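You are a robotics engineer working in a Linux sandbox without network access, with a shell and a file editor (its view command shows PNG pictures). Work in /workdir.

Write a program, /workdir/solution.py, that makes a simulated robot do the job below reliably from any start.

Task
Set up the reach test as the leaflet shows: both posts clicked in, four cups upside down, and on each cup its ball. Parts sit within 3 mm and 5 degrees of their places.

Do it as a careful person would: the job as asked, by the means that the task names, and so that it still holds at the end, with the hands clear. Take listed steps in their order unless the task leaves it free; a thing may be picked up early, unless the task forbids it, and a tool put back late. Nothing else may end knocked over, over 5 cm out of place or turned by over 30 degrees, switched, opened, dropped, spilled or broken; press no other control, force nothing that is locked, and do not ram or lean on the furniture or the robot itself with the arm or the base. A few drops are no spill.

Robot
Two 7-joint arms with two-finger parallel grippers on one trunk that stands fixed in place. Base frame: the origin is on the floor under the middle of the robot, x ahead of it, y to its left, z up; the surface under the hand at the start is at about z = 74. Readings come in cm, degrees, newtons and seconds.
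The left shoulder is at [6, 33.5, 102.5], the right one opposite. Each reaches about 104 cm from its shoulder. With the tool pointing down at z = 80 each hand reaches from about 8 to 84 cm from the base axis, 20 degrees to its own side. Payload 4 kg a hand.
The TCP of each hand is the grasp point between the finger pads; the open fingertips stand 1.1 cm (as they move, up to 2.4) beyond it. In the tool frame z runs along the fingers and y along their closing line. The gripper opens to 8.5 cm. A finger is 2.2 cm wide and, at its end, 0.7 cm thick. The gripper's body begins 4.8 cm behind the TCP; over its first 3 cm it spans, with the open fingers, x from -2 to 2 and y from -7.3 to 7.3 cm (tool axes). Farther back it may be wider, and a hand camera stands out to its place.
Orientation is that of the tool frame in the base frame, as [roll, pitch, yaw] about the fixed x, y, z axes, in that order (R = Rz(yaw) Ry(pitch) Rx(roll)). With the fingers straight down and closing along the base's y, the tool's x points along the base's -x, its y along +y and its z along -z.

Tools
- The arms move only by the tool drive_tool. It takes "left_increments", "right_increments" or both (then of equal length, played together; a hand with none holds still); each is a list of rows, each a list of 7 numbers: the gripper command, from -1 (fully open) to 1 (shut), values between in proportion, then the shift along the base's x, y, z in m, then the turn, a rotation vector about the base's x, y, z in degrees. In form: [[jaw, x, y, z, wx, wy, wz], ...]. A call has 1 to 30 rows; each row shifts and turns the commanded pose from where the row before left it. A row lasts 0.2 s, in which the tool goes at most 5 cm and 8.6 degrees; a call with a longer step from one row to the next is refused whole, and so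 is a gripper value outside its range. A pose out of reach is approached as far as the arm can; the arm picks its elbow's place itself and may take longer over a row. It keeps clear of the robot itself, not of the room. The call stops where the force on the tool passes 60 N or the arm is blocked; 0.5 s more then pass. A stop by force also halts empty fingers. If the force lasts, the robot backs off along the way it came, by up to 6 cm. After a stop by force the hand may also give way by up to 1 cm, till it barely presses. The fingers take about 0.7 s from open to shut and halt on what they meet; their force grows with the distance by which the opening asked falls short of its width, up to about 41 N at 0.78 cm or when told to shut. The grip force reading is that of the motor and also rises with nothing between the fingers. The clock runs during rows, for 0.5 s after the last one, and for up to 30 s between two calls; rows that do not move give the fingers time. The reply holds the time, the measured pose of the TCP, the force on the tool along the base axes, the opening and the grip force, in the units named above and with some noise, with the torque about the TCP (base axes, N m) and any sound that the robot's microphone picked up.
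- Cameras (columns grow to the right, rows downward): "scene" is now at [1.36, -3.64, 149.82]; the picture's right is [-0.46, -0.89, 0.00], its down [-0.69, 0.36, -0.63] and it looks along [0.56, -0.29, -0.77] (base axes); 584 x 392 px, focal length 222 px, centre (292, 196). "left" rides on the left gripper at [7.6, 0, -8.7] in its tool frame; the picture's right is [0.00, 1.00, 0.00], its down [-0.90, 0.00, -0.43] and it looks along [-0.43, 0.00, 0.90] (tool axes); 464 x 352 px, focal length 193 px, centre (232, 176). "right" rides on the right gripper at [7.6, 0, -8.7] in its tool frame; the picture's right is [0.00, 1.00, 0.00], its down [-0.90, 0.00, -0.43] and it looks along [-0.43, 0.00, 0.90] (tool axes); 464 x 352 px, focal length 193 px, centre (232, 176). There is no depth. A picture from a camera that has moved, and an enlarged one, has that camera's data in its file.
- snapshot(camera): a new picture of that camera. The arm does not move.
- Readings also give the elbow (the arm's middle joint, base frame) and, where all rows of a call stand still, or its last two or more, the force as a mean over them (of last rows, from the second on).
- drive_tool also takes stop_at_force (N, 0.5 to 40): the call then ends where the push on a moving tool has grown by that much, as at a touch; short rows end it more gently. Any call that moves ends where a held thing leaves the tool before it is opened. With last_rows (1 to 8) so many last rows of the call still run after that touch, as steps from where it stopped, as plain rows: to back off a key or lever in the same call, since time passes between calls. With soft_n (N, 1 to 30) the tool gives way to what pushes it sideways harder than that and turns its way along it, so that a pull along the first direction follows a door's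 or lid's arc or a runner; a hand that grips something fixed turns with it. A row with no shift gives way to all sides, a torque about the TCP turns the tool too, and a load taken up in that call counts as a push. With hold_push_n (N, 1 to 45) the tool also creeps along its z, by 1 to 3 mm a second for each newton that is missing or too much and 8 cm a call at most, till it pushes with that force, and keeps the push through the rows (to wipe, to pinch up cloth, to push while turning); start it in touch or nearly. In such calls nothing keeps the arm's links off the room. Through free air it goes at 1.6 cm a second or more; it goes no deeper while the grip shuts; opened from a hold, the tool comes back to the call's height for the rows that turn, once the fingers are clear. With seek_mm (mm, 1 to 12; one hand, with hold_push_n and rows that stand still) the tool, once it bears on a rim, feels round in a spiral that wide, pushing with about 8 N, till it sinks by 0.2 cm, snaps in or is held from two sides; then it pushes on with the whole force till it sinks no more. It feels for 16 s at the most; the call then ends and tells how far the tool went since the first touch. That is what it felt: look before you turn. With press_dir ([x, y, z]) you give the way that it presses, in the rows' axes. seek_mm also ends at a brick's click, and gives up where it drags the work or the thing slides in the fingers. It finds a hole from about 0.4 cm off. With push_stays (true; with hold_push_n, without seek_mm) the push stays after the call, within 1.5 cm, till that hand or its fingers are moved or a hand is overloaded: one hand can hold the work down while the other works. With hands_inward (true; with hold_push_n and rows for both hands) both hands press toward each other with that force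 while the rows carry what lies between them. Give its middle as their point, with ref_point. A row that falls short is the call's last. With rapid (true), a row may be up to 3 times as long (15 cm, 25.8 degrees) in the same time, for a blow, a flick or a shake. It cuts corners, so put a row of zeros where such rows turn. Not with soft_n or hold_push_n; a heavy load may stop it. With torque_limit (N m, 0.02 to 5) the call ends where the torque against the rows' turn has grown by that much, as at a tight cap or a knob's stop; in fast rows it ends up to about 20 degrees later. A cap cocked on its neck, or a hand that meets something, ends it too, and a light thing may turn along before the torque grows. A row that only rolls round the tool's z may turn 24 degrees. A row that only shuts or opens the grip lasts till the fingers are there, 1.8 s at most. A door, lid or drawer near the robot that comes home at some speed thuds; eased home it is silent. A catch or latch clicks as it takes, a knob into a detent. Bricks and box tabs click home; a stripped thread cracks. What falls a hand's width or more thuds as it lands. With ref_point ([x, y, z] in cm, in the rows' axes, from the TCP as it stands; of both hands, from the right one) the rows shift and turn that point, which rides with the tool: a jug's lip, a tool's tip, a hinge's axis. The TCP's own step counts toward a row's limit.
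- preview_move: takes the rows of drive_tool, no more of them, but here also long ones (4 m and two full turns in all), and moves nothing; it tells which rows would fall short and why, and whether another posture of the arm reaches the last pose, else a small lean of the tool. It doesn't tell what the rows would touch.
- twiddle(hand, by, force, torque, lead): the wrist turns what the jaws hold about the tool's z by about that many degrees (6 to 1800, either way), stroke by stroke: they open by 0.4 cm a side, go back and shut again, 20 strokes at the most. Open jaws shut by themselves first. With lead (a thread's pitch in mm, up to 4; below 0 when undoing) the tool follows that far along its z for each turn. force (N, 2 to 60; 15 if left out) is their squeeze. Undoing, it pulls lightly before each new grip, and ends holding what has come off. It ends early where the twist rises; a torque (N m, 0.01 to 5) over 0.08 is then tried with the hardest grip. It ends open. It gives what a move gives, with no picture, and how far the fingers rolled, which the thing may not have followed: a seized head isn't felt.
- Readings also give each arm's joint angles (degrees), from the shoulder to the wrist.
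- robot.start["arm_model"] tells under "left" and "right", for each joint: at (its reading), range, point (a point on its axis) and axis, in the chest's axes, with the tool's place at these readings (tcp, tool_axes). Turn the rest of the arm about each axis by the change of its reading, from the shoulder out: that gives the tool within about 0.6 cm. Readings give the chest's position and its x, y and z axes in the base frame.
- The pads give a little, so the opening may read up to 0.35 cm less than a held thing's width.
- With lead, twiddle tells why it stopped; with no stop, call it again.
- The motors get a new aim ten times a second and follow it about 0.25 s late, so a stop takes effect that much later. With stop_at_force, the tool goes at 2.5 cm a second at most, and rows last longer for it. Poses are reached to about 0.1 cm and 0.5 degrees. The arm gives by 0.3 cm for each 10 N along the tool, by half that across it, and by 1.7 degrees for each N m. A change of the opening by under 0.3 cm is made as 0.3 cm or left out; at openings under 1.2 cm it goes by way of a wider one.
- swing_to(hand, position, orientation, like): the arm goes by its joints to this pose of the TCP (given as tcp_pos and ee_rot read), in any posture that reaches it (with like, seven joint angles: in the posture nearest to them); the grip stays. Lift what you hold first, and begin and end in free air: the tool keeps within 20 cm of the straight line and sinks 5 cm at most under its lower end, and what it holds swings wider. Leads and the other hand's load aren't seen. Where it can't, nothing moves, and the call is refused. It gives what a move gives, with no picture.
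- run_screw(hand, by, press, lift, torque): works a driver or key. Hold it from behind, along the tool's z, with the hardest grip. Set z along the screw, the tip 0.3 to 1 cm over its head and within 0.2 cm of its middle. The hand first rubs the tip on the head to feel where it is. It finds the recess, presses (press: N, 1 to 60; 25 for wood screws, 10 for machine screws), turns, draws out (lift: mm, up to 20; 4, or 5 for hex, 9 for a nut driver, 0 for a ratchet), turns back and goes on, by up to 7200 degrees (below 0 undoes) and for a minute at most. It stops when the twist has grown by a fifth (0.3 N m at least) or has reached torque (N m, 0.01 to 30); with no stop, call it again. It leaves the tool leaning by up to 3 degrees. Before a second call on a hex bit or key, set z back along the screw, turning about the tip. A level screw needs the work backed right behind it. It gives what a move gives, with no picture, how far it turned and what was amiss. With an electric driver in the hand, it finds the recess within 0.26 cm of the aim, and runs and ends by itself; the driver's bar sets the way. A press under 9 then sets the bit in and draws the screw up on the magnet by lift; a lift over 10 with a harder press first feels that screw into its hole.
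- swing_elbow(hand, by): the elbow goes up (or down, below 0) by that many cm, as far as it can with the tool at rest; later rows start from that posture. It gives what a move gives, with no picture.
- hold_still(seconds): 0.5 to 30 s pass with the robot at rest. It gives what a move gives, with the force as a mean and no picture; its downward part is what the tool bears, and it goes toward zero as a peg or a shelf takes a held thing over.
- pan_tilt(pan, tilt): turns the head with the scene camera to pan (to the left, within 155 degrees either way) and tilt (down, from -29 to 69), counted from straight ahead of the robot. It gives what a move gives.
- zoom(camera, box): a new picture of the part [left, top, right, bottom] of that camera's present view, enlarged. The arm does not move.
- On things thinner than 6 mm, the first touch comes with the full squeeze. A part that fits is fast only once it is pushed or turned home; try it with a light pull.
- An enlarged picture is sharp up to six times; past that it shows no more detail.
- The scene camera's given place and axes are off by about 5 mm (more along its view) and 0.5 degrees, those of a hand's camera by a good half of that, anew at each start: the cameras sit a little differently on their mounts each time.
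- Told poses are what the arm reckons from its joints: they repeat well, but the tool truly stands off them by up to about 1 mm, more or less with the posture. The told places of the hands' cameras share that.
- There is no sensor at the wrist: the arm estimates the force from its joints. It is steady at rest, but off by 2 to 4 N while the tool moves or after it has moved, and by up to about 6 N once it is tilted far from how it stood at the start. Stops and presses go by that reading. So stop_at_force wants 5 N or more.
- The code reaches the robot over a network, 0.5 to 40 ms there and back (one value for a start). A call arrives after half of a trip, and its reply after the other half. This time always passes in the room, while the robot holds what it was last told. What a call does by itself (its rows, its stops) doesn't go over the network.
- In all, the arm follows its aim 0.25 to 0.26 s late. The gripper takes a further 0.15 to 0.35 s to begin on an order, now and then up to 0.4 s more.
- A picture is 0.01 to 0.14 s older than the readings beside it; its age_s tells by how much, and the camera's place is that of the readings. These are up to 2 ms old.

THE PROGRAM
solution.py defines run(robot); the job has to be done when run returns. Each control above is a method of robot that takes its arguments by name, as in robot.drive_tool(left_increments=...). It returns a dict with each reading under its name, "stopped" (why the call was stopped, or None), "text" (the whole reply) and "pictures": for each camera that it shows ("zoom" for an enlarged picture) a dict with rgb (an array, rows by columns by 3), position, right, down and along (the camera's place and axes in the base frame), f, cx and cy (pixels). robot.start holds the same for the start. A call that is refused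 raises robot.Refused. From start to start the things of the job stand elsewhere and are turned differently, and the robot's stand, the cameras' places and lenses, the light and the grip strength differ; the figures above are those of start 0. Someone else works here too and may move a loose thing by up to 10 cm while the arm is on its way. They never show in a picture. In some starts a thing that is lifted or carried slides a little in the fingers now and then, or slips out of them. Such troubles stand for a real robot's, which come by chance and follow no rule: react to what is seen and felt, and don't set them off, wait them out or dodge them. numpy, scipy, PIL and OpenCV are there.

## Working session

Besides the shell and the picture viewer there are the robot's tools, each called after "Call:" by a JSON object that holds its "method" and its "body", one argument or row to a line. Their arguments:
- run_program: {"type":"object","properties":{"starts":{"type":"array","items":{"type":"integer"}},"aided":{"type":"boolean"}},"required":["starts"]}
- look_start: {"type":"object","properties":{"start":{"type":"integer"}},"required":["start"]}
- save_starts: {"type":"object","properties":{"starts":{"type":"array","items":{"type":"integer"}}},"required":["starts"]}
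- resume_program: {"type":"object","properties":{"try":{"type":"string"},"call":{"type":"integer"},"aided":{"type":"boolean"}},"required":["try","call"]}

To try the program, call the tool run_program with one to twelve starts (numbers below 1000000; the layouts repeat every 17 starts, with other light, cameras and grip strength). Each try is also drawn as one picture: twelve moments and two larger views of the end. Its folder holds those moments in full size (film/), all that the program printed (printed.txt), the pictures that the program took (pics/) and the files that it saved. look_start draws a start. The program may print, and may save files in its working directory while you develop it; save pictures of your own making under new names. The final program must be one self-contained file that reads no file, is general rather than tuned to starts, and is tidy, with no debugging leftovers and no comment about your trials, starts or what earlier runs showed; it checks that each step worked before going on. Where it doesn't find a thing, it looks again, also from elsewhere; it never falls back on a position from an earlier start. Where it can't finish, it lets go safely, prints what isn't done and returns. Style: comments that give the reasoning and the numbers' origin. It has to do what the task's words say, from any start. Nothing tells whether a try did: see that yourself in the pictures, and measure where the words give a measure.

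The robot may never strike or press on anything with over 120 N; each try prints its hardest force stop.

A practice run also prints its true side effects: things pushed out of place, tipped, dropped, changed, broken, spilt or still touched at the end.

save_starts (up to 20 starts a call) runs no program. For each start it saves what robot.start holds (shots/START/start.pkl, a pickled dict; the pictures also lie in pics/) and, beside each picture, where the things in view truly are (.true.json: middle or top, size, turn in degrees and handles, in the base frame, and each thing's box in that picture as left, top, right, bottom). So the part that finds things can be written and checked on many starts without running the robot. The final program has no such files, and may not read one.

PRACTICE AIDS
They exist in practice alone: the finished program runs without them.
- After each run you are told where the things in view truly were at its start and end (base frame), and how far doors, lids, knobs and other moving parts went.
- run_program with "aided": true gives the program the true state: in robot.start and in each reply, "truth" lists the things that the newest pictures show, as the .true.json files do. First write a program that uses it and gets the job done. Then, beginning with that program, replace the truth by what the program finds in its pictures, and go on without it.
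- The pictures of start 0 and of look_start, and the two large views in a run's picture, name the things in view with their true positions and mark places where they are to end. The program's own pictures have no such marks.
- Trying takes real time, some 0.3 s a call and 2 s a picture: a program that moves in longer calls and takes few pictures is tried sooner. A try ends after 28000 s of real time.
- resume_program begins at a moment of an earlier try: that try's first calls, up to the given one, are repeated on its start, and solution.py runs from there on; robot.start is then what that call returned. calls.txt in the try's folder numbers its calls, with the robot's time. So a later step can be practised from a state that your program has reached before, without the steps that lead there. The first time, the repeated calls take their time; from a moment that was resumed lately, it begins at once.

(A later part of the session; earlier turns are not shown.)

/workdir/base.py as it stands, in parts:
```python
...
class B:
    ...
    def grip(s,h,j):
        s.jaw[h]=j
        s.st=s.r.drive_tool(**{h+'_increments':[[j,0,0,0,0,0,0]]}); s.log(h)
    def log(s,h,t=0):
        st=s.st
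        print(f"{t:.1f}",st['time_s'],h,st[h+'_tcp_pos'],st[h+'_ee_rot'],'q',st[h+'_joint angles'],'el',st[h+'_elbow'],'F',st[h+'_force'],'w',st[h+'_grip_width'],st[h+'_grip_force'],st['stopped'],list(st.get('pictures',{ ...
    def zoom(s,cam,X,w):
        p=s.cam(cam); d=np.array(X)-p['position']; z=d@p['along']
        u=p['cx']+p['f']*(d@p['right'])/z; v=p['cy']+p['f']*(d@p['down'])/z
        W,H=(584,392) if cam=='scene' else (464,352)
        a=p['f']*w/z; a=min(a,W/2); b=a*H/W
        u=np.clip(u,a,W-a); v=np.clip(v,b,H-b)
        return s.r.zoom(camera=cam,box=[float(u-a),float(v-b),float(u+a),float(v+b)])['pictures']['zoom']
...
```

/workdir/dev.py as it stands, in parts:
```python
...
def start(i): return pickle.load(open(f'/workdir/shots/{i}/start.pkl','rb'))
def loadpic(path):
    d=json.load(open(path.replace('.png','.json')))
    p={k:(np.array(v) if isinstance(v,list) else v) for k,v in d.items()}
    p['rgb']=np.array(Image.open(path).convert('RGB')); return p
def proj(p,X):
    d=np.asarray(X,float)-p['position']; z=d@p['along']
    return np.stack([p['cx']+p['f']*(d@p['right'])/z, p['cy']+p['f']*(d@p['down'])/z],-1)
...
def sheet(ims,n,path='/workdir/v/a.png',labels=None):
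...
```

View /workdir/v/a.png

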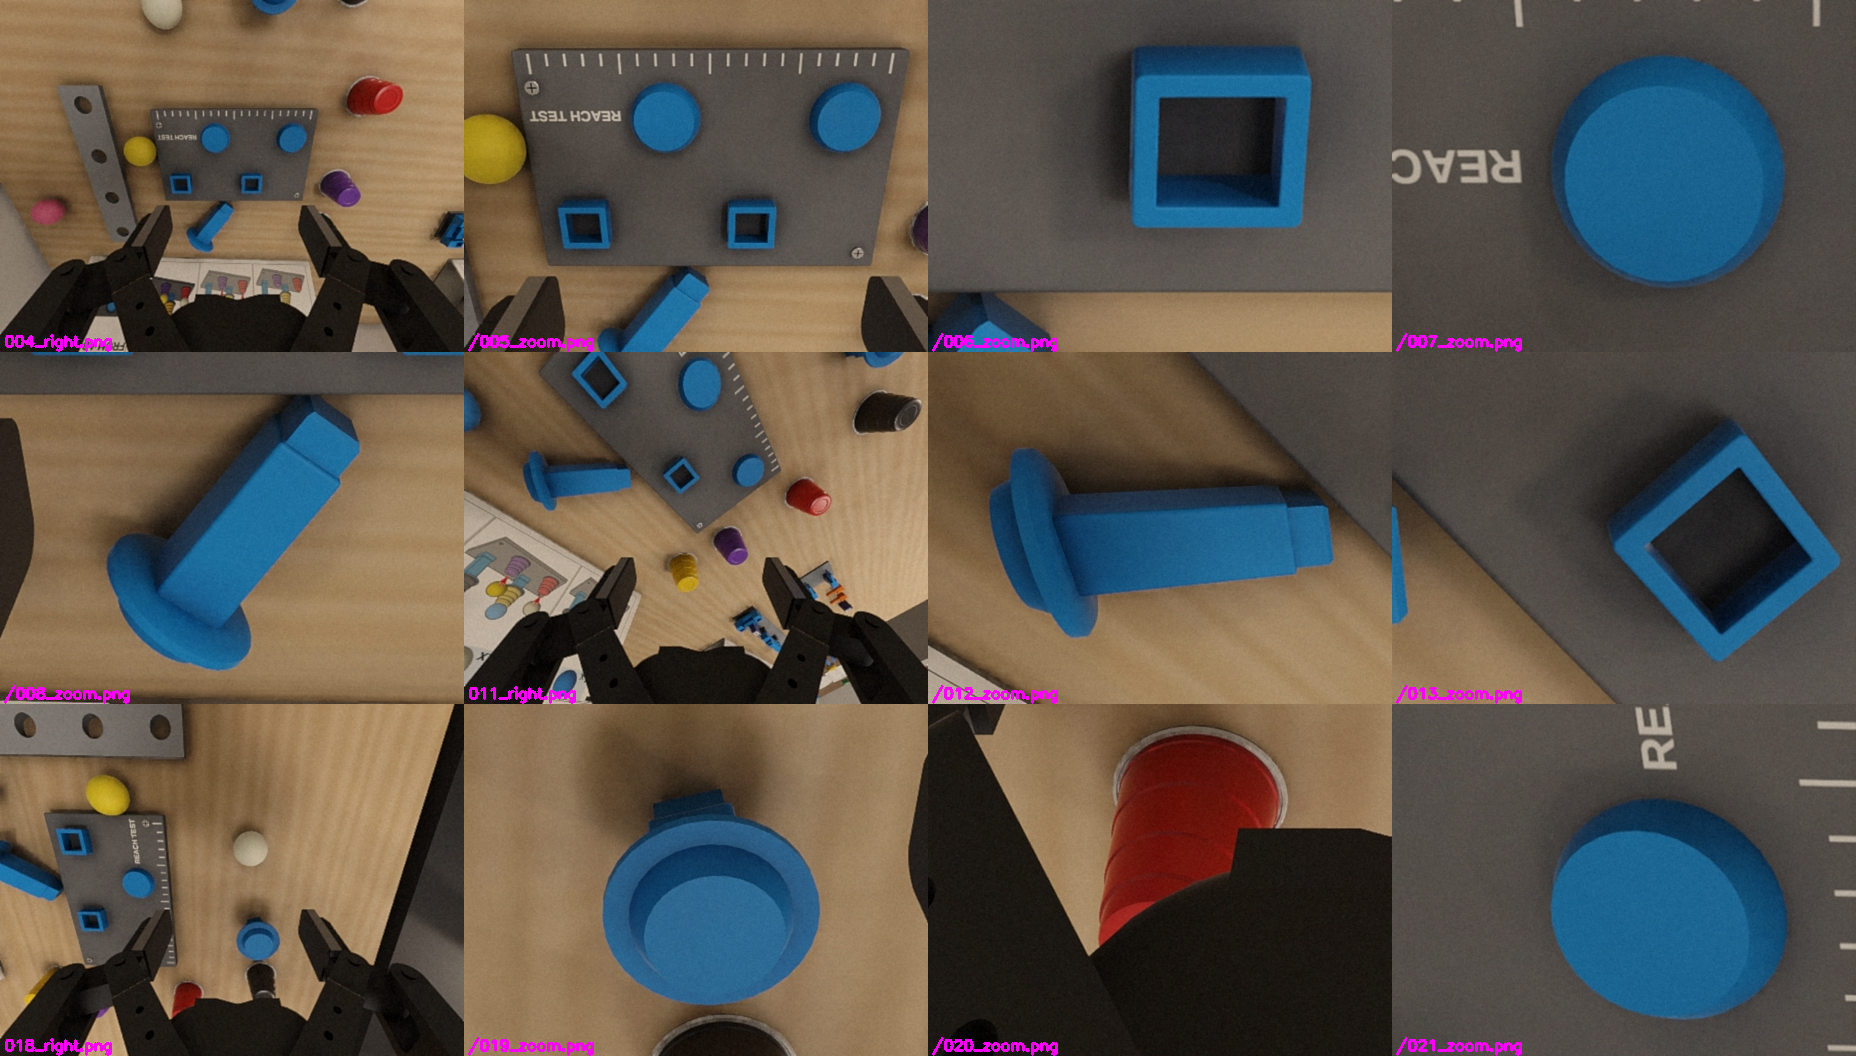

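```bash
cd /workdir; python3 -c "
from dev import *
from scipy.spatial.transform import Rotation as Rot
np.set_printoptions(precision=3,suppress=True)
for i in (0,7):
 for h in ('left','right'):
  m=start(i)['arm_model'][h]
  P=np.array(m['point']);A=np.array(m['axis']);t=np.array(m['tcp']);T=np.array(m['tool_axes'])
  for j in range(7):
    R=Rot.from_rotvec(A[j]/np.linalg.norm(A[j])*np.radians(-m['at'][j])).as_matrix()
    P[j+1:]=(P[j+1:]-P[j])@R.T+P[j];A[j+1:]=A[j+1:]@R.T;t=R@(t-P[j])+P[j];T=T@R.T
  print(h);print(np.c_[P,A]);print(t,T.ravel())
"; python3 -c "import scipy,cv2,numpy;print(scipy.__version__,cv2.__version__,numpy.__version__)"
```

```text
left
[[  6.     33.    -12.84    0.      0.     -1.   ]
 [  6.001  33.541   0.      0.      1.      0.   ]
 [  6.     34.173  21.041  -0.      0.      1.   ]
 [  6.     33.534  42.08    0.      1.      0.   ]
 [  6.005  32.896  62.923   0.     -0.      1.   ]
 [  6.006  32.886  73.514   0.      1.      0.   ]
 [  6.005  32.865  90.254   0.      0.      1.   ]]
[  6.008  32.863 104.464] [-1.  0.  0. -0. -1.  0.  0.  0.  1.]
right
[[  6.    -33.    -12.84    0.      0.      1.   ]
 [  6.005 -33.538   0.     -0.      1.      0.   ]
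 [  6.002 -34.18   21.034   0.      0.     -1.   ]
 [  6.01  -33.537  42.074  -0.      1.      0.   ]
 [  6.011 -32.901  62.91   -0.     -0.     -1.   ]
 [  6.013 -32.881  73.507  -0.      1.      0.   ]
 [  6.012 -32.872  90.247   0.      0.     -1.   ]]
[  6.009 -32.872 104.457] [-1. -0. -0.  0. -1. -0. -0. -0.  1.]
left
[[  6.     33.    -12.84    0.      0.     -1.   ]
 [  5.999  33.538  -0.     -0.      1.      0.   ]
 [  6.001  34.176  21.036  -0.     -0.      1.   ]
 [  6.001  33.531  42.074  -0.      1.      0.   ]
 [  5.992  32.895  62.91   -0.     -0.      1.   ]
 [  5.992  32.873  73.51   -0.      1.      0.   ]
 [  5.996  32.86   90.26   -0.      0.      1.   ]]
[  5.995  32.86  104.46 ] [-1.  0. -0. -0. -1.  0. -0.  0.  1.]
right
[[  6.    -33.    -12.84    0.      0.      1.   ]
 [  6.001 -33.534   0.     -0.      1.      0.   ]
 [  6.006 -34.176  21.035  -0.      0.     -1.   ]
 [  5.999 -33.531  42.077  -0.      1.      0.   ]
 [  6.006 -32.899  62.922  -0.      0.     -1.   ]
 [  6.002 -32.885  73.515   0.      1.      0.   ]
 [  5.993 -32.865  90.265   0.     -0.     -1.   ]]
[  5.984 -32.865 104.465] [-1. -0. -0.  0. -1.  0. -0.  0.  1.]
1.16.1 4.12.0 2.3.5
```

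```bash
mkdir -p /workdir/src; cd /workdir; cat > src/10_kin.py <<'E'


# ---------------------------------------------------------------- small geometry

def unit(v):
    v = np.asarray(v, float)
    return v / np.maximum(np.linalg.norm(v, axis=-1, keepdims=True), 1e-12)


def turn(rotvec):
    """Rotation matrix of a rotation vector in degrees."""
    return Rotation.from_rotvec(np.asarray(rotvec, float), degrees=True).as_matrix()


def turn_between(a, b):
    """Rotation vector (degrees, base axes) that takes orientation a to b."""
    return Rotation.from_matrix(b @ np.swapaxes(a, -1, -2)).as_rotvec(degrees=True)


def about(axis, degrees):
    """Rotation matrices about x (0), y (1) or z (2) for an array of angles."""
    t = np.radians(np.asarray(degrees, float))
    m = np.zeros(t.shape + (3, 3))
    i, j = (axis + 1) % 3, (axis + 2) % 3
    m[..., axis, axis] = 1
    m[..., i, i] = m[..., j, j] = np.cos(t)
    m[..., j, i] = np.sin(t)
    m[..., i, j] = -np.sin(t)
    return m


def pose(position, rotation=np.eye(3)):
    """4 x 4 pose, or an array of them."""
    position, rotation = np.asarray(position, float), np.asarray(rotation, float)
    m = np.zeros(np.broadcast_shapes(position.shape[:-1], rotation.shape[:-2]) + (4, 4))
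    m[..., :3, :3], m[..., :3, 3], m[..., 3, 3] = rotation, position, 1
    return m


def shifted(p, by):
    p = np.array(p)
    p[..., :3, 3] += by
    return p


def apply(p, points):
    """Points (n x 3) given in the frame of pose(s) p, in the outer frame."""
    return np.asarray(points, float) @ np.swapaxes(p[..., :3, :3], -1, -2) + p[..., None, :3, 3]


def between(a, b, fractions):
    """Poses on the straight move from a to b."""
    f = np.asarray(fractions, float)[:, None]
    return pose(a[:3, 3] + f * (b[:3, 3] - a[:3, 3]),
                turn(f * turn_between(a[:3, :3], b[:3, :3])) @ a[:3, :3])


def wrap(degrees, period=360):
    return (np.asarray(degrees) + period / 2) % period - period / 2


def angle(a, b):
    return np.degrees(np.arccos(np.clip(np.sum(unit(a) * unit(b), -1), -1, 1)))


UP = np.array([0.0, 0.0, 1.0])
POINT_DOWN = np.diag([-1.0, 1.0, -1.0])     # fingers down, camera on the robot's side


# ---------------------------------------------------------------- arm kinematics

class Arm:
    """Shoulder, elbow and wrist of one arm, from robot.start["arm_model"].

    The joints' side offsets (under 0.7 cm) are left out: this model only chooses postures and
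    judges clearances; the robot itself solves for the exact pose.
    """

    def __init__(self, model, chest):
        points, axes = np.array(model["point"]), unit(model["axis"])
        tcp, tool = np.array(model["tcp"]), np.array(model["tool_axes"]).T
        for j, at in enumerate(model["at"]):    # unwind to all-zero readings: arm straight up
            back = turn(-at * axes[j])
            points[j + 1:] = (points[j + 1:] - points[j]) @ back.T + points[j]
            axes[j + 1:] = axes[j + 1:] @ back.T
            tcp, tool = back @ (tcp - points[j]) + points[j], back @ tool
        self.sign = np.sign(axes.sum(1))
        self.shoulder = points[1] + chest
        self.upper, self.fore, self.hand = np.diff([points[1, 2], points[3, 2], points[5, 2], tcp[2]])
        self.tool = np.round(tool)
        self.low, self.high = np.array(model["range"]).T

    def forward(self, q):
        """Elbow, wrist and tool pose for joint readings q (... x 7)."""
        a = np.asarray(q, float) * self.sign
        r = about(2, a[..., 0]) @ about(1, a[..., 1])
        elbow = self.shoulder + self.upper * r[..., 2]
        r = r @ about(2, a[..., 2]) @ about(1, a[..., 3])
        wrist = elbow + self.fore * r[..., 2]
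        r = r @ about(2, a[..., 4]) @ about(1, a[..., 5]) @ about(2, a[..., 6])
        return elbow, wrist, pose(wrist + self.hand * r[..., 2], r @ self.tool)

    def _circle(self, wrist):
        line = unit(wrist - self.shoulder)
        top = unit(UP - line * line[..., 2:])
        return line, top, np.cross(top, line)

    def swivel(self, q):
        """Where the elbow is on its circle: 0 at the top, positive to the left."""
        elbow, wrist, _ = self.forward(q)
        _, top, left = self._circle(wrist)
        out = elbow - self.shoulder
        return np.degrees(np.arctan2(np.sum(out * left, -1), np.sum(out * top, -1)))

    def inverse(self, tool, swivel):
        """Joint readings for tool pose(s), with joints 2, 4 and 6 bent forward; NaN out of reach."""
        wrist = tool[..., :3, 3] - self.hand * tool[..., :3, 2]
        reach = np.linalg.norm(wrist - self.shoulder, axis=-1, keepdims=True)
        line, top, left = self._circle(wrist)
        along = (self.upper ** 2 - self.fore ** 2 + reach ** 2) / (2 * reach)
        radius = np.sqrt(np.maximum(self.upper ** 2 - along ** 2, 0))
        s = np.radians(np.asarray(swivel, float))[..., None]
        upper = along * line + radius * (np.cos(s) * top + np.sin(s) * left)
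        angles, r = [], np.eye(3)
        for link in (upper, wrist - self.shoulder - upper, tool[..., :3, 2]):
            v = unit(np.einsum("...ji,...j->...i", r, link))
            angles += [np.degrees(np.arctan2(v[..., 1], v[..., 0])), angle(v, UP)]
            r = r @ about(2, angles[-2]) @ about(1, angles[-1])
        rest = np.swapaxes(r, -1, -2) @ tool[..., :3, :3] @ self.tool.T
        angles.append(np.degrees(np.arctan2(rest[..., 1, 0], rest[..., 0, 0])))
        return np.where(radius > 0, np.stack(angles, -1) * self.sign, np.nan)

    def slack(self, q):
        """Degrees left to the nearest end of a joint's range (-99 out of reach)."""
        return np.nan_to_num(np.minimum(q - self.low, self.high - q).min(-1), nan=-99)
E
cat > src/00_head.py <<'E'
import cv2
import numpy as np
from scipy import ndimage
from scipy.optimize import least_squares
from scipy.spatial.transform import Rotation
E
cat > body.py <<'E'
def tl(yaw,lean=0,tdir=0):
    a=np.radians(tdir)
    return turn(lean*np.array([np.sin(a),-np.cos(a),0]))@turn([0,0,yaw])@POINT_DOWN
def run(robot):
    b=B(robot)
    A={h:Arm(robot.start['arm_model'][h],np.array(robot.start['chest position'])) for h in('left','right')}
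    def sw(h,p,R,s):
        q=A[h].inverse(pose(p,R),s)
        assert A[h].slack(q)>3,q
        b.st=robot.swing_to(hand=h,position=list(map(float,p)),orientation=Rotation.from_matrix(R).as_euler('xyz',degrees=True).tolist(),like=q.tolist())
        b.log(h); print('   asked',q.round(1),'swivel',s,A[h].swivel(b.st[h+'_joint angles']).round(1))
    def go(h,p,R=None,**k):
        b.go(h,p,R,**k); print('   swivel',A[h].swivel(b.st[h+'_joint angles']).round(1))
    h='right'
    sw(h,[50,-15,100],tl(-60),25)
    go(h,[50,-15,90]); go(h,[50,-15,100]); go(h,[50,-25,100]); go(h,[60,-25,100]); go(h,[50,-15,100])
    go(h,[50,-15,90],step=.5); go(h,[50,-15,100],step=.5)
    sw(h,[48,-14,92],tl(-90),10)
    sw(h,[40,5,84],tl(-90,15,90),10) if 0 else None
    # side views of the short post and of a cup
    sw(h,[30,-12,96],tl(-20),10) if 0 else None
    sw(h,[45,-12,104],tl(-90),5)
    sw('left',[40,35,105],tl(90),0)
    R=turn([0,0,-90])@turn([0,-55,0])@POINT_DOWN
    sw('left',[45,25,105],turn([0,0,-50])@turn([0,-60,0])@turn([0,0,180])@POINT_DOWN,20)
E
cat src/00_head.py src/10_kin.py base.py body.py > /tmp/t.py; python3 -c "
exec(open('/tmp/t.py').read())
from dev import start
np.set_printoptions(precision=1,suppress=True)
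s=start(0)
A={h:Arm(s['arm_model'][h],np.array(s['chest position'])) for h in('left','right')}
for h in A:
    q=s[h+'_joint angles']; e,w,T=A[h].forward(q); print(e,T[:3,3],s[h+'_tcp_pos'],A[h].swivel(q),A[h].inverse(T,A[h].swivel(q)),q)
# left camera looking horizontally at the right hand
for yaw in (-90,-70,-50):
  for lean in (50,64.5):
   for p in ([45,15,105],[50,20,105],[40,15,100],[35,10,100]):
    for s in (0,30,60):
      R=turn([0,0,yaw])@turn([0,-lean,0])@POINT_DOWN
      q=A['left'].inverse(pose(p,R),s)
      if A['left'].slack(q)>5: print(yaw,lean,p,s,q)
"
```

```text
[ 19.3  34.3 142.4] [ 44.3  15.5 107.7] [43.47, 15.09, 107.91] 15.700282930526592 [ -3.2  18.5 -40.4  82.7  12.1  83.1 142.8] [-3.2, 18.5, -40.4, 82.7, 12.1, 83.1, 142.8]
[ 25.3 -38.9 139.5] [ 51.2 -21.2 105. ] [50.19, -20.85, 105.39] -26.946869716176522 [-15.5  28.4 -50.8  78.2  21.8  83.3 145.8] [-15.5, 28.4, -50.8, 78.2, 21.8, 83.3, 145.8]
-90 50 [45, 15, 105] 0 [ -7.5  18.3   0.  105.6 -52.2  74.  -58.8]
-90 50 [45, 15, 105] 30 [-50.5  29.4 -62.3 105.6 -29.   56.3 -81.2]
-90 50 [45, 15, 105] 60 [ -57.9   48.8  -90.6  105.6    4.5   50.5 -114. ]
-90 50 [50, 20, 105] 0 [-13.   25.2  -0.   94.8 -49.3  80.1 -59. ]
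-90 50 [50, 20, 105] 30 [-46.9  33.9 -53.5  94.8 -26.   64.8 -79.6]
-90 50 [50, 20, 105] 60 [ -56.7   51.2  -84.5   94.8    3.9   59.9 -107.2]
-90 50 [40, 15, 100] 0 [ -8.6  17.5  -0.  118.8 -55.2  67.3 -47.7]
-90 50 [40, 15, 100] 30 [-54.7  29.8 -64.  118.8 -32.7  47.1 -72.3]
-90 50 [40, 15, 100] 60 [ -61.9   50.6  -90.8  118.8    6.5   40.2 -113.2]
-90 50 [35, 10, 100] 0 [ -0.3  11.6   0.  127.6 -61.1  61.  -48.2]
-90 50 [35, 10, 100] 30 [-55.9  26.5 -73.9 127.6 -39.3  37.9 -73. ]
-90 50 [35, 10, 100] 60 [ -58.8   48.4  -96.8  127.6   10.7   29.8 -125.8]
-90 64.5 [45, 15, 105] 0 [-13.5  25.2  -0.  109.9 -62.7  81.  -44. ]
-90 64.5 [45, 15, 105] 30 [-50.3  35.  -54.3 109.9 -44.4  58.7 -61.3]
-90 64.5 [45, 15, 105] 60 [-60.6  54.1 -83.8 109.9 -13.   45.2 -92. ]
-90 64.5 [50, 20, 105] 0 [-18.1  31.6   0.   98.  -59.2  86.7 -47.2]
-90 64.5 [50, 20, 105] 30 [-48.1  39.5 -48.   98.  -39.4  67.2 -64.2]
-90 64.5 [50, 20, 105] 60 [-59.4  56.6 -79.   98.  -10.7  56.2 -90.4]
-90 64.5 [40, 15, 100] 0 [-15.4  26.6   0.  121.9 -63.7  76.  -31.3]
-90 64.5 [40, 15, 100] 30 [-52.6  36.7 -53.1 121.9 -47.9  51.8 -49.3]
-90 64.5 [40, 15, 100] 60 [-63.9  56.7 -81.9 121.9 -13.7  36.3 -85.4]
-90 64.5 [35, 10, 100] 0 [ -8.6  21.7   0.  132.3 -70.9  70.8 -27.2]
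-90 64.5 [35, 10, 100] 30 [-51.2  33.3 -58.6 132.3 -59.6  43.6 -42. ]
-90 64.5 [35, 10, 100] 60 [-60.8  54.5 -86.  132.3 -20.4  23.1 -84.1]
-70 50 [45, 15, 105] 0 [ -6.9   8.5  -0.  119.2 -61.7  57.9 -65.4]
-70 50 [45, 15, 105] 30 [-67.2  24.3 -79.9 119.2 -34.6  36.1 -91.6]
-70 50 [45, 15, 105] 60 [ -66.9   45.7 -100.9  119.2   18.5   31.6 -143.9]
-70 50 [50, 20, 105] 0 [-13.7  15.5  -0.  109.7 -58.   63.9 -64.7]
-70 50 [50, 20, 105] 30 [-61.   27.7 -66.7 109.7 -31.3  44.2 -88.7]
-70 50 [50, 20, 105] 60 [ -66.8   47.9  -93.4  109.7   12.1   39.4 -129.8]
-70 50 [40, 15, 100] 0 [ -8.2   8.4  -0.  132.1 -69.   53.4 -50.9]
-70 50 [40, 15, 100] 30 [-69.8  25.  -80.3 132.1 -46.7  27.7 -75.2]
-70 50 [40, 15, 100] 60 [ -69.5   47.2 -100.4  132.1   26.9   21.2 -150.7]
-70 50 [35, 10, 100] 0 [  3.5   1.9  -0.  139.7 -77.3  46.1 -52.1]
-70 50 [35, 10, 100] 30 [-71.8  22.7 -95.1 139.7 -60.   17.7 -72.7]
-70 50 [35, 10, 100] 60 [ -63.6   44.6 -108.4  139.7   58.2   16.8  166. ]
-70 64.5 [45, 15, 105] 0 [-14.6  15.3   0.  126.7 -77.5  67.  -41.8]
-70 64.5 [45, 15, 105] 30 [-64.6  28.7 -67.6 126.7 -64.5  39.  -53.6]
-70 64.5 [45, 15, 105] 60 [ -70.4   50.3  -92.8  126.7  -15.7   18.3 -101.6]
-70 64.5 [50, 20, 105] 0 [-20.2  21.7  -0.  116.  -72.1  71.6 -45.1]
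-70 64.5 [50, 20, 105] 30 [-61.2  32.6 -58.4 116.  -54.2  46.1 -60. ]
-70 64.5 [50, 20, 105] 60 [-70.4  52.8 -86.8 116.  -12.9  29.6 -98.8]
-70 64.5 [40, 15, 100] 0 [-17.5  18.8  -0.  138.6 -81.9  65.6 -24.9]
-70 64.5 [40, 15, 100] 30 [-63.5  31.3 -62.5 138.6 -77.6  36.1 -31.8]
-70 64.5 [40, 15, 100] 60 [-71.6  52.9 -88.9 138.6 -36.8   9.  -74.7]
-50 50 [45, 15, 105] 30 [ -81.3   21.9 -102.9  129.8  -24.1   13.4 -122.6]
-50 50 [45, 15, 105] 60 [ -68.8   43.1 -112.6  129.8   64.2   27.4  150. ]
-50 50 [50, 20, 105] 0 [ -9.1   6.    0.  122.2 -68.3  45.  -72.3]
-50 50 [50, 20, 105] 30 [ -74.7   23.4  -85.4  122.2  -31.5   21.9 -106.4]
-50 64.5 [50, 20, 105] 0 [-16.8  11.8   0.  132.  -92.3  56.1 -40.8]
-50 64.5 [50, 20, 105] 30 [-72.3  26.8 -73.6 132.  -89.7  26.3 -40.1]
-50 64.5 [50, 20, 105] 60 [-75.4  48.9 -96.4 132.   78.1   3.7 155.2]
```

```bash
cd /workdir; cat > body.py <<'E'
def tl(yaw,lean=0,tdir=0):
    a=np.radians(tdir)
    return turn(lean*np.array([np.sin(a),-np.cos(a),0]))@turn([0,0,yaw])@POINT_DOWN
def run(robot):
    b=B(robot)
    A={h:Arm(robot.start['arm_model'][h],np.array(robot.start['chest position'])) for h in('left','right')}
    def sw(h,p,R,s):
        q=A[h].inverse(pose(p,R),s)
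        assert A[h].slack(q)>3,q
        b.st=robot.swing_to(hand=h,position=list(map(float,p)),orientation=Rotation.from_matrix(R).as_euler('xyz',degrees=True).tolist(),like=q.tolist())
        b.log(h); print('   asked',q.round(1),'swivel',s,A[h].swivel(b.st[h+'_joint angles']).round(1))
    def go(h,p,R=None,**k):
        b.go(h,p,R,**k); print('   swivel',A[h].swivel(b.st[h+'_joint angles']).round(1))
    h='right'
    sw(h,[50,-15,100],tl(-90),30)
    go(h,[50,-15,90]); go(h,[50,-15,100]); go(h,[50,-25,100]); go(h,[60,-25,100]); go(h,[50,-15,100])
    go(h,[50,-15,90],step=.5); go(h,[50,-15,100],step=.5)
    sw(h,[50,-15,95],tl(-90),0)
    sw('left',[50,20,115],turn([0,0,-90])@turn([0,-64.5,0])@POINT_DOWN,20)
    b.zoom('left',[50,-15,105],18)
    b.grip(h,0)
    b.zoom('left',[50,-15,101],12)
    robot.snapshot(camera=h)
    b.grip(h,1)
    b.zoom('left',[50,-15,101],12)
    robot.snapshot(camera=h)
    b.grip(h,-1)
    sw(h,[50,-15,95],tl(-180),0)
    b.zoom('left',[50,-15,105],18)
    b.zoom('left',[50,-15,101],12)
    sw(h,[50,-15,85],tl(-180),0)
    b.zoom('left',[50,-15,110],25)
    sw(h,[50,-25,105],tl(-90),10)
    # low side views with the left camera
    sw('left',[45,25,100],turn([0,0,-90])@turn([0,-50,0])@POINT_DOWN,20)
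    sw('left',[44,14,86],turn([0,0,-90])@turn([0,-50,0])@POINT_DOWN,20)
    b.zoom('left',[47.7,6,76.2],5)
    b.zoom('left',[37.4,-7.3,76.6],5)
    sw('left',[43,-2,86],turn([0,0,-90])@turn([0,-50,0])@POINT_DOWN,20)
    b.zoom('left',[37.4,-7.3,76.6],5)
    b.zoom('left',[53,-14,75.5],4)
    sw('left',[58,-2,86],turn([0,0,-90])@turn([0,-50,0])@POINT_DOWN,20)
    b.zoom('left',[67,-14.5,76],7)
    b.zoom('left',[60.5,-9.5,75.5],4)
    b.zoom('left',[56.5,-11.5,75],14)
    sw('left',[48,6,88],tl(0),20)
    b.zoom('left',[47.7,6,76.2],4)
E
cat src/00_head.py src/10_kin.py base.py body.py > solution.py
```

```text
(no output)
```

Call:
{"method": "run_program", "body": {
  "starts": [0],
  "aided": true
}}

```text
start 0: the program ran to its end; ended at 70 s after 37 calls; force stops 0; side effects: none; picture: runs/005_start0/film.png
truly, at the start (base frame, cm): target cup middle [47.7, 6.0, 76.2], turned 93.0 degrees; target ball middle [38.7, -18.4, 76.0], turned -66.0 degrees; target cup middle [68.5, 3.7, 76.2], turned 121.0 degrees; target ball middle [69.6, -24.4, 76.0], turned 69.0 degrees; target cup middle [60.4, 5.0, 76.2], turned 103.0 degrees; target ball middle [54.4, -23.8, 76.0], turned -176.0 degrees; target cup middle [36.0, 1.9, 76.2], turned 92.0 degrees; target ball middle [64.5, -40.6, 76.0], turned 0.0 degrees; short post middle [37.4, -7.3, 76.6], turned 106.0 degrees; tall post middle [67.0, -14.5, 75.9], turned 140.0 degrees; ball holder middle [59.0, -30.5, 74.5], turned -90.0 degrees; gripper finger middle [49.1, 29.0, 75.8], turned -90.0 degrees; gripper finger middle [53.9, 29.0, 75.8], turned -90.0 degrees; finger stand middle [51.5, 29.5, 74.7], turned -90.0 degrees; joint pin middle [48.9, 38.5, 74.8], turned -90.0 degrees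; gripper palm middle [68.5, 27.7, 76.3], turned -90.0 degrees
truly, at the end (base frame, cm): target cup middle [47.7, 6.0, 76.2], turned 93.0 degrees; target ball middle [38.7, -18.4, 76.0], turned -66.0 degrees; target cup middle [68.5, 3.7, 76.2], turned 121.0 degrees; target ball middle [69.6, -24.4, 76.0], turned 69.0 degrees; target cup middle [60.4, 5.0, 76.2], turned 103.0 degrees; target ball middle [54.4, -23.8, 76.0], turned -176.0 degrees; target cup middle [36.0, 1.9, 76.2], turned 92.0 degrees; target ball middle [64.5, -40.6, 76.0], turned 0.0 degrees; short post middle [37.4, -7.3, 76.6], turned 106.0 degrees; tall post middle [67.0, -14.5, 75.9], turned 140.0 degrees; gripper finger middle [49.1, 29.0, 75.8], turned -90.0 degrees; gripper finger middle [53.9, 29.0, 75.8], turned -90.0 degrees; finger stand middle [51.5, 29.5, 74.7], turned -90.0 degrees; gripper palm middle [68.5, 27.7, 76.3], turned -90.0 degrees; ball holder middle [59.0, -30.5, 74.5], turned -90.0 degrees; joint pin middle [48.9, 38.5, 74.8], turned -90.0 degrees
3, 47.11, 139.41] F [-0.3, -1.9, -3.1] w 8.53 0.0 None []
   asked [-43.3  28.5 -38.8  88.9 -47.   82.2 -70.6] swivel 20 19.2
0.0 36.1 right [49.96, -15.01, 94.99] [-179.7, 0.1, 89.9] q [21.3, 27.6, -1.2, 88.5, 0.6, 64.2, 67.2] el [24.3, -26.4, 139.81] F [-0.8, 1.0, 1.6] w 4.28 0.1 None []
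0.0 37.4 right [49.96, -15.01, 94.99] [-179.7, 0.1, 89.9] q [21.3, 27.6, -1.2, 88.5, 0.6, 64.2, 67.2] el [24.3, -26.4, 139.81] F [-0.8, 0.8, 1.5] w 0.0 33.3 None []
0.0 39.0 right [49.96, -15.01, 94.99] [-179.7, 0.1, 89.9] q [21.3, 27.6, -1.2, 88.5, 0.6, 64.2, 67.2] el [24.3, -26.4, 139.81] F [-0.7, 0.9, 1.4] w 8.5 0.1 None []
0.0 44.1 right [50.0, -15.02, 94.96] [-179.8, 0.1, -0.1] q [22.1, 27.4, 0.2, 88.9, -0.3, 63.7, -21.9] el [24.09, -26.19, 139.79] F [-0.5, -0.2, 0.5] w 8.5 0.0 None []
   asked [ 22.8  27.6  -0.   88.5   0.   63.9 -22.8] swivel 0 0.1
0.0 45.6 right [49.97, -14.99, 84.95] [-179.8, 0.1, -0.1] q [22.0, 35.0, 0.1, 97.0, -0.3, 48.0, -21.8] el [28.6, -24.39, 136.91] F [1.5, -0.2, 2.7] w 8.5 0.1 None []
   asked [ 22.8  35.2  -0.   96.5  -0.   48.3 -22.8] swivel 0 0.1
0.0 51.8 right [50.02, -25.02, 105.01] [-180.0, 0.1, 90.0] q [24.5, 19.6, 20.7, 82.7, -6.9, 79.0, 86.4] el [19.29, -27.6, 141.99] F [-0.4, -1.5, 1.5] w 8.5 0.0 None []
   asked [26.9 20.6 23.3 82.  -8.1 79.1 86.6] swivel 10 8.6
0.0 53.3 left [44.99, 24.98, 99.98] [-179.8, 50.0, 90.1] q [-47.0, 30.7, -36.0, 104.2, -33.7, 67.5, -59.1] el [19.98, 48.9, 138.91] F [0.0, -1.4, -3.2] w 8.53 0.1 None []
   asked [-48.4  30.  -39.1 105.5 -33.5  66.2 -60.4] swivel 20 18.8
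0.0 55.5 left [43.96, 13.99, 85.96] [-179.7, 50.2, 90.1] q [-27.1, 43.6, -28.2, 118.1, -52.5, 40.3, -38.7] el [31.4, 46.7, 133.1] F [-1.6, -1.2, -2.3] w 8.53 0.1 None []
   asked [-27.3  43.  -30.  119.1 -52.8  38.8 -39.4] swivel 20 19.1
0.0 57.5 left [42.98, -2.04, 86.05] [-179.7, 50.0, 90.2] q [-4.0, 44.1, -29.9, 117.4, -76.9, 28.2, -34.3] el [34.9, 35.61, 132.9] F [-0.6, -1.8, -3.5] w 8.53 0.1 None []
   asked [ -3.1  43.3 -29.8 117.9 -78.5  28.  -33.7] swivel 20 20.4
0.0 59.7 left [58.03, -1.97, 85.98] [-179.8, 50.3, 90.0] q [-1.9, 53.5, -24.2, 87.3, -48.6, 41.5, -63.8] el [39.6, 34.69, 127.69] F [-0.9, -1.6, -3.7] w 8.53 0.0 None []
   asked [ -1.8  52.9 -25.3  87.9 -47.8  40.3 -65.1] swivel 20 19.3
0.0 70.1 left [48.0, 5.97, 87.96] [179.9, 0.1, -179.8] q [12.8, 39.7, -33.1, 89.0, 24.2, 58.6, 127.2] el [32.11, 27.69, 135.1] F [-0.2, 0.5, -1.6] w 8.53 0.0 None []
   asked [ 14.3  38.6 -31.4  89.3  22.4  58.5 128.1] swivel 20 21.5
```

```bash
cd /workdir; d=$(ls -d runs/* | tail -1); head -26 $d/printed.txt | cut -c1-170; python3 -c "
from dev import *
F=sorted(glob.glob('$d/pics/*.png'))[3:]
sheet([loadpic(f)['rgb'] for f in F[:16]],4,labels=[f[-13:] for f in F])
"
```

```text
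0.0 5.1 right [50.01, -15.02, 100.01] [-179.9, -0.1, 89.9] q [52.2, 29.8, 48.8, 84.4, -22.8, 76.2, 88.2] el [19.71, -16.6, 138.8] F [-0.3, 0.3, 1.1] w 8.53 0.0 None []
   asked [ 54.1  32.7  52.6  82.9 -26.1  77.2  89.8] swivel 30 26.1
1.2 6.3 right [49.94, -14.98, 89.92] [-179.8, -0.1, 89.9] q [50.3, 36.1, 45.1, 94.6, -28.5, 61.5, 93.1] el [22.6, -14.1, 136.22] F [-0.3, -0.5, 1.6] w 8.53 0.1 None []
   swivel 26.8
0.7 7.5 right [50.04, -15.05, 100.04] [-180.0, -0.1, 89.9] q [52.1, 29.6, 48.6, 84.4, -22.6, 76.1, 88.2] el [19.6, -16.7, 138.8] F [-1.2, -1.0, -0.3] w 8.53 0.0 None []
   swivel 25.9
0.7 8.6 right [50.03, -24.97, 100.03] [-179.9, -0.3, 89.9] q [43.2, 26.1, 50.1, 90.0, -20.9, 73.8, 100.0] el [20.31, -20.6, 140.11] F [-0.4, 2.0, 2.4] w 8.53 0.0 None []
   swivel 23.8
0.8 9.8 right [59.97, -25.05, 99.94] [-179.7, -0.1, 89.9] q [31.5, 39.3, 46.9, 68.1, -27.8, 83.8, 101.4] el [29.41, -19.49, 134.71] F [-1.2, 1.0, 1.2] w 8.53 0.1 None []
   swivel 31.7
0.8 11.1 right [49.93, -14.93, 100.06] [180.0, 0.0, 89.9] q [52.8, 29.8, 49.4, 84.5, -22.9, 76.2, 88.2] el [19.5, -16.5, 138.81] F [0.3, 0.4, 0.1] w 8.53 0.1 None []
   swivel 26.4
3.1 15.8 right [50.05, -14.97, 89.97] [-179.8, -0.1, 89.9] q [50.2, 36.1, 44.9, 94.4, -28.4, 61.6, 93.0] el [22.7, -14.11, 136.22] F [-1.4, 1.4, 2.3] w 8.53 0.2 None []
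   swivel 26.7
2.6 20.5 right [49.98, -14.94, 100.05] [-179.9, -0.1, 90.0] q [52.7, 29.9, 49.4, 84.4, -23.1, 76.3, 88.4] el [19.6, -16.49, 138.7] F [-0.5, 1.1, -0.3] w 8.53 0.2 None []
   swivel 26.5
0.0 23.4 right [49.96, -15.02, 95.01] [-179.8, 0.1, 89.9] q [21.3, 27.5, -1.2, 88.6, 0.6, 64.1, 67.2] el [24.3, -26.4, 139.81] F [-1.5, -0.3, 1.1] w 8.53 0.1 None []
   asked [22.8 27.6 -0.  88.5  0.  63.9 67.2] swivel 0 -0.6
0.0 34.8 left [49.97, 20.02, 115.03] [179.8, 64.5, 89.7] q [-42.2, 29.3, -36.3, 87.6, -47.1, 83.6, -69.7] el [20.53, 47.11, 139.41] F [-0.3, -1.9, -3.1] w 8.53 0.0 None [
   asked [-43.3  28.5 -38.8  88.9 -47.   82.2 -70.6] swivel 20 19.2
0.0 36.1 right [49.96, -15.01, 94.99] [-179.7, 0.1, 89.9] q [21.3, 27.6, -1.2, 88.5, 0.6, 64.2, 67.2] el [24.3, -26.4, 139.81] F [-0.8, 1.0, 1.6] w 4.28 0.1 None []
0.0 37.4 right [49.96, -15.01, 94.99] [-179.7, 0.1, 89.9] q [21.3, 27.6, -1.2, 88.5, 0.6, 64.2, 67.2] el [24.3, -26.4, 139.81] F [-0.8, 0.8, 1.5] w 0.0 33.3 None []
0.0 39.0 right [49.96, -15.01, 94.99] [-179.7, 0.1, 89.9] q [21.3, 27.6, -1.2, 88.5, 0.6, 64.2, 67.2] el [24.3, -26.4, 139.81] F [-0.7, 0.9, 1.4] w 8.5 0.1 None []
0.0 44.1 right [50.0, -15.02, 94.96] [-179.8, 0.1, -0.1] q [22.1, 27.4, 0.2, 88.9, -0.3, 63.7, -21.9] el [24.09, -26.19, 139.79] F [-0.5, -0.2, 0.5] w 8.5 0.0 None []
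   asked [ 22.8  27.6  -0.   88.5   0.   63.9 -22.8] swivel 0 0.1
0.0 45.6 right [49.97, -14.99, 84.95] [-179.8, 0.1, -0.1] q [22.0, 35.0, 0.1, 97.0, -0.3, 48.0, -21.8] el [28.6, -24.39, 136.91] F [1.5, -0.2, 2.7] w 8.5 0.1 None []
```

View /workdir/v/a.png

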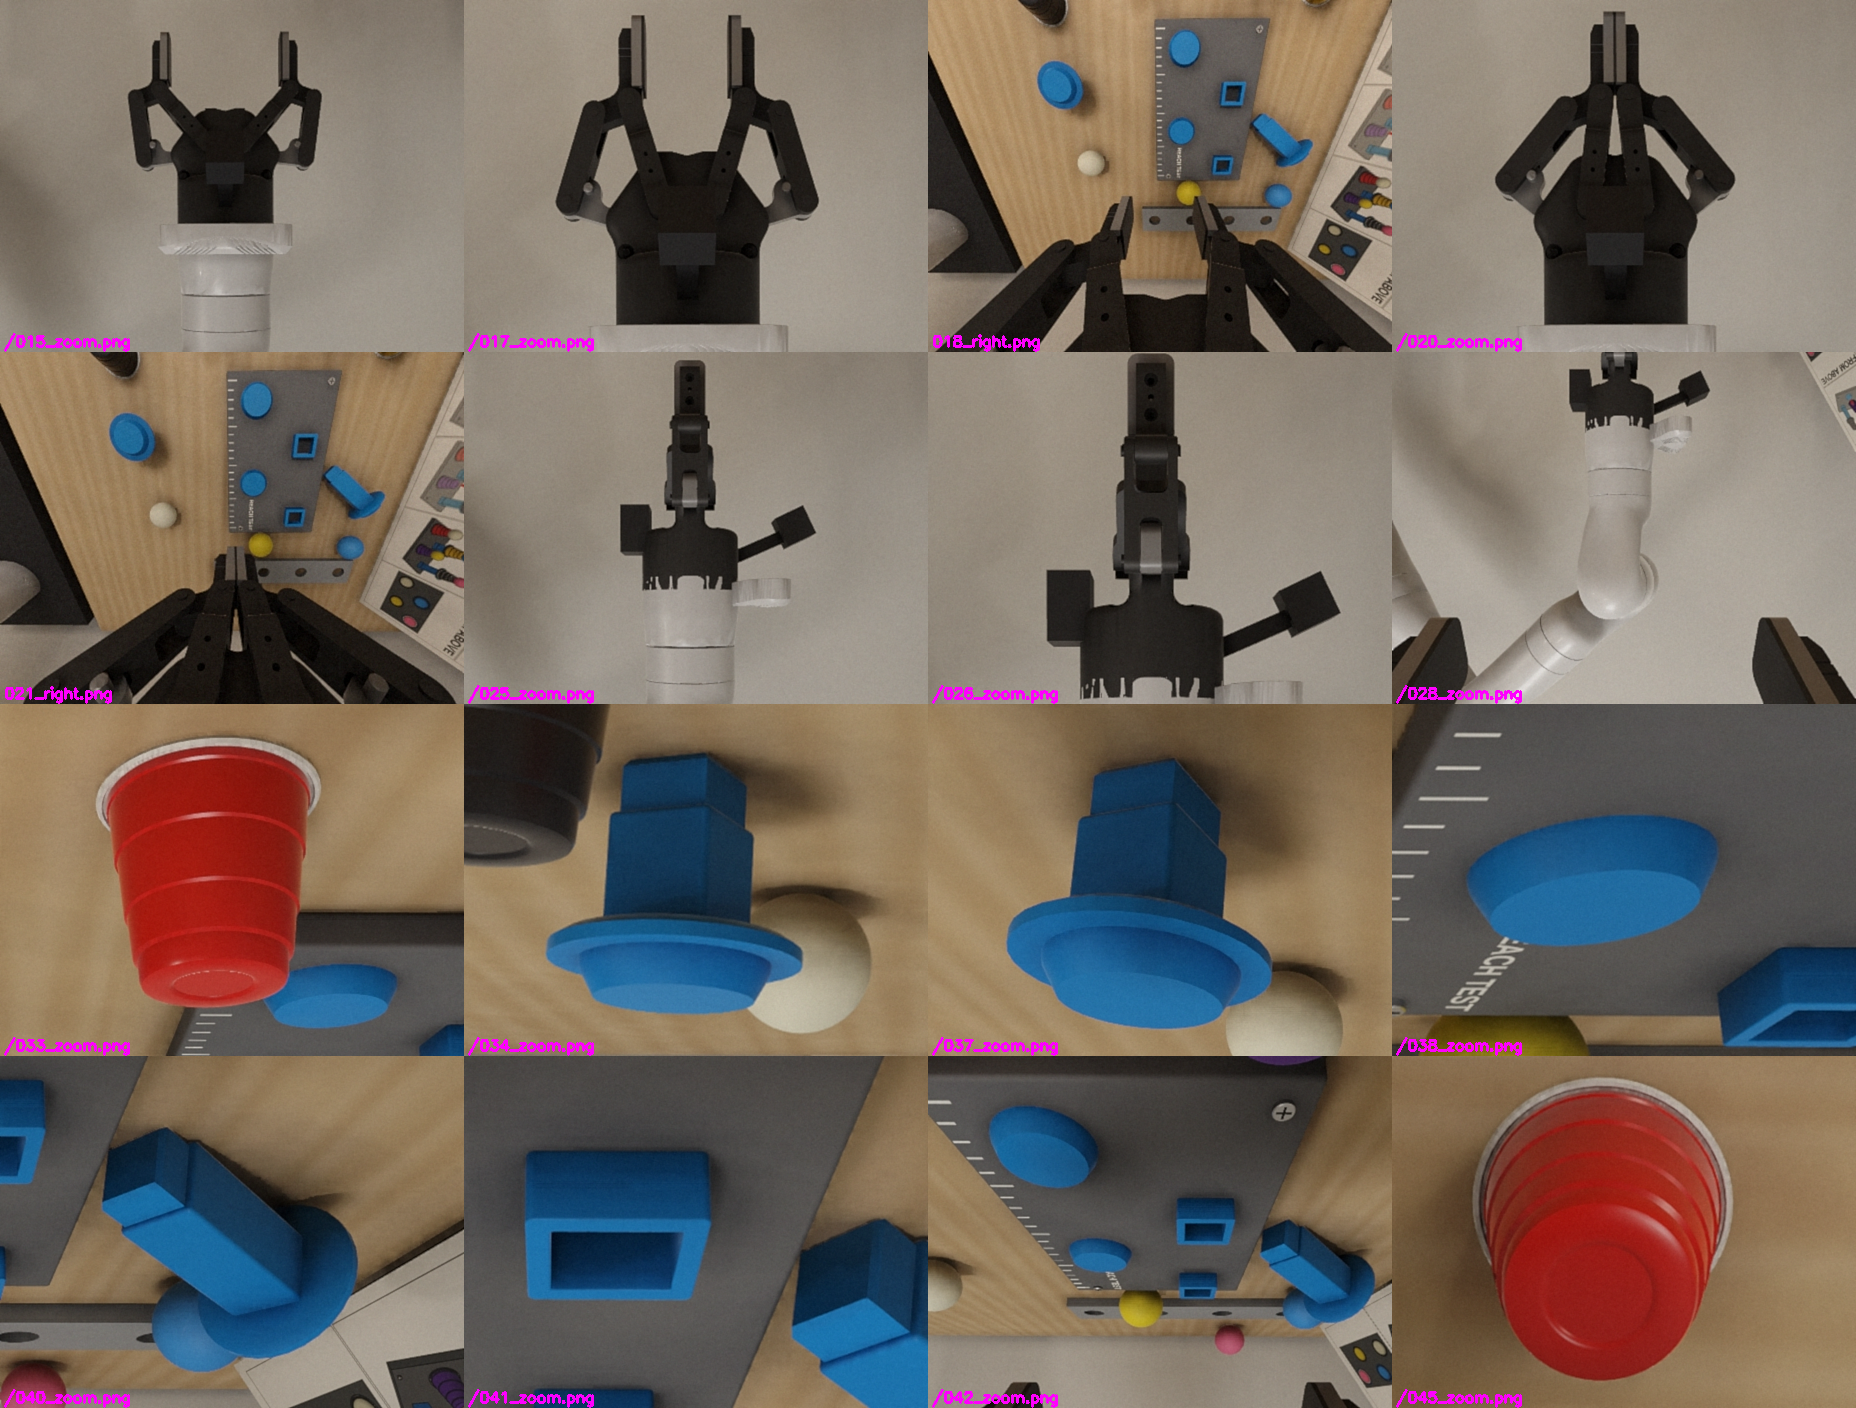

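```bash
cd /workdir; python3 -c "
from dev import *
def rect(f,z,s=16,H=26,W=13):
    p=loadpic(f'runs/005_start0/pics/{f}_zoom.png')
    a=np.arange(-W,W,1/s); b=np.arange(4,4-H,-1/s)
    B,A=np.meshgrid(b,a,indexing='ij')
    uv=(proj(p,np.stack([50+A,np.full_like(A,-15),z-B],-1))-.5).astype(np.float32)
    im=cv2.remap(p['rgb'],uv[...,0],uv[...,1],cv2.INTER_CUBIC); im=(255*(im/255.)**.6).astype(np.uint8)
    o=im.copy()
    for x in range(-12,13,2):
        c=int((x+W)*s); cv2.line(o,(c,0),(c,im.shape[0]),(0,255,0)); cv2.putText(im,str(x),(c+1,10),0,.35,(255,0,0))
    for x in range(2,4-H,-2):
        c=int((4-x)*s); cv2.line(o,(0,c),(im.shape[1],c),(0,255,0)); cv2.putText(im,str(x),(1,c),0,.35,(255,0,0))
    return cv2.addWeighted(im,.7,o,.3,0)
sheet([rect('015',95),rect('017',95),rect('020',95),rect('025',95),rect('026',95),rect('028',85,s=8,H=52,W=26)],3)
"
```

```text
(no output)
```

View /workdir/v/a.png

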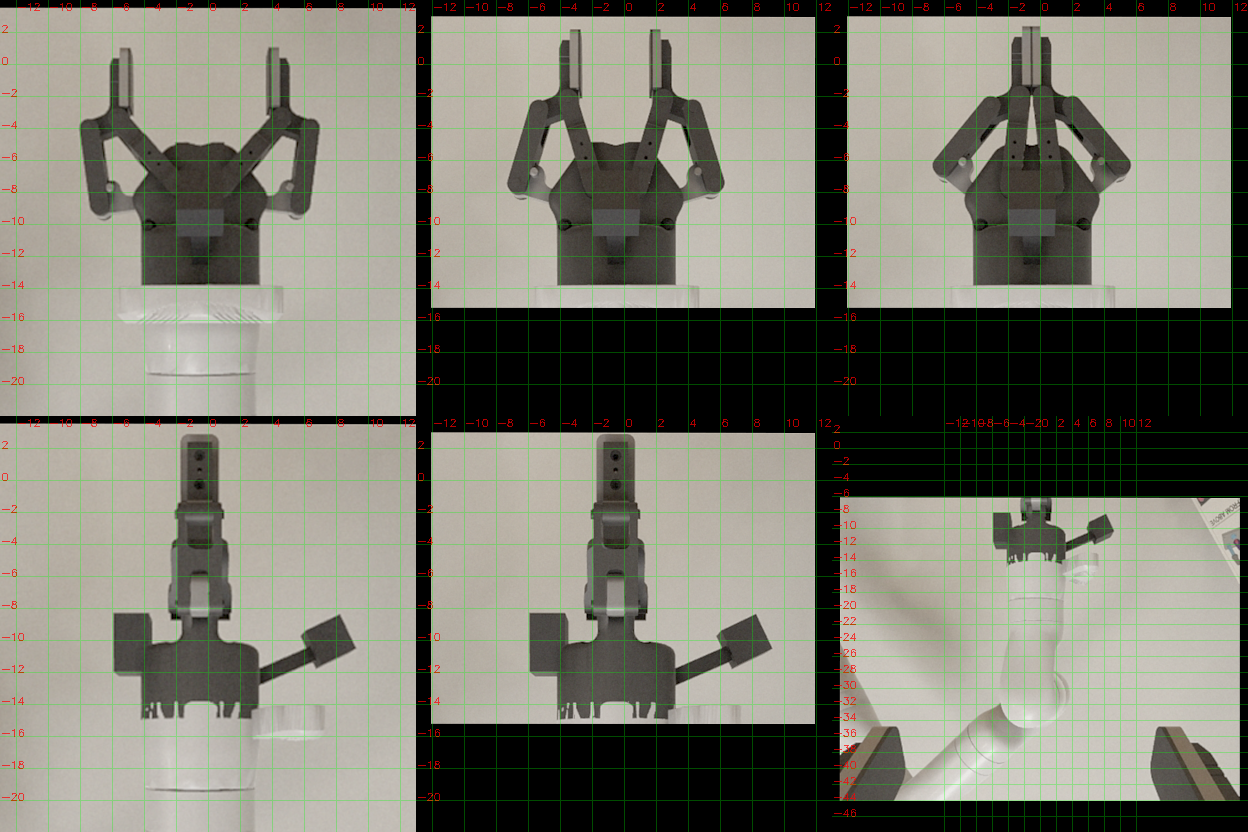

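Call:
{"method": "save_starts", "body": {
  "starts": [102,103,104,105,106,107,108,109,110,111,112,113,114,115,116,117,118,119,120,121]
}}

```text
shots/102: start.pkl, pics/000_scene.true.json, pics/000_right.true.json, pics/000_left.true.json
shots/103: start.pkl, pics/000_scene.true.json, pics/000_right.true.json, pics/000_left.true.json
shots/104: start.pkl, pics/000_scene.true.json, pics/000_right.true.json, pics/000_left.true.json
shots/105: start.pkl, pics/000_scene.true.json, pics/000_right.true.json, pics/000_left.true.json
shots/106: start.pkl, pics/000_scene.true.json, pics/000_right.true.json, pics/000_left.true.json
shots/107: start.pkl, pics/000_scene.true.json, pics/000_right.true.json, pics/000_left.true.json
shots/108: start.pkl, pics/000_scene.true.json, pics/000_right.true.json, pics/000_left.true.json
shots/109: start.pkl, pics/000_scene.true.json, pics/000_right.true.json, pics/000_left.true.json
shots/110: start.pkl, pics/000_scene.true.json, pics/000_right.true.json, pics/000_left.true.json
shots/111: start.pkl, pics/000_scene.true.json, pics/000_right.true.json, pics/000_left.true.json
shots/112: start.pkl, pics/000_scene.true.json, pics/000_right.true.json, pics/000_left.true.json
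shots/113: start.pkl, pics/000_scene.true.json, pics/000_right.true.json, pics/000_left.true.json
shots/114: start.pkl, pics/000_scene.true.json, pics/000_right.true.json, pics/000_left.true.json
shots/115: start.pkl, pics/000_scene.true.json, pics/000_right.true.json, pics/000_left.true.json
shots/116: start.pkl, pics/000_scene.true.json, pics/000_right.true.json, pics/000_left.true.json
shots/117: start.pkl, pics/000_scene.true.json, pics/000_right.true.json, pics/000_left.true.json
shots/118: start.pkl, pics/000_scene.true.json, pics/000_right.true.json, pics/000_left.true.json
shots/119: start.pkl, pics/000_scene.true.json, pics/000_right.true.json, pics/000_left.true.json
shots/120: start.pkl, pics/000_scene.true.json, pics/000_right.true.json, pics/000_left.true.json
shots/121: start.pkl, pics/000_scene.true.json, pics/000_right.true.json, pics/000_left.true.json
```

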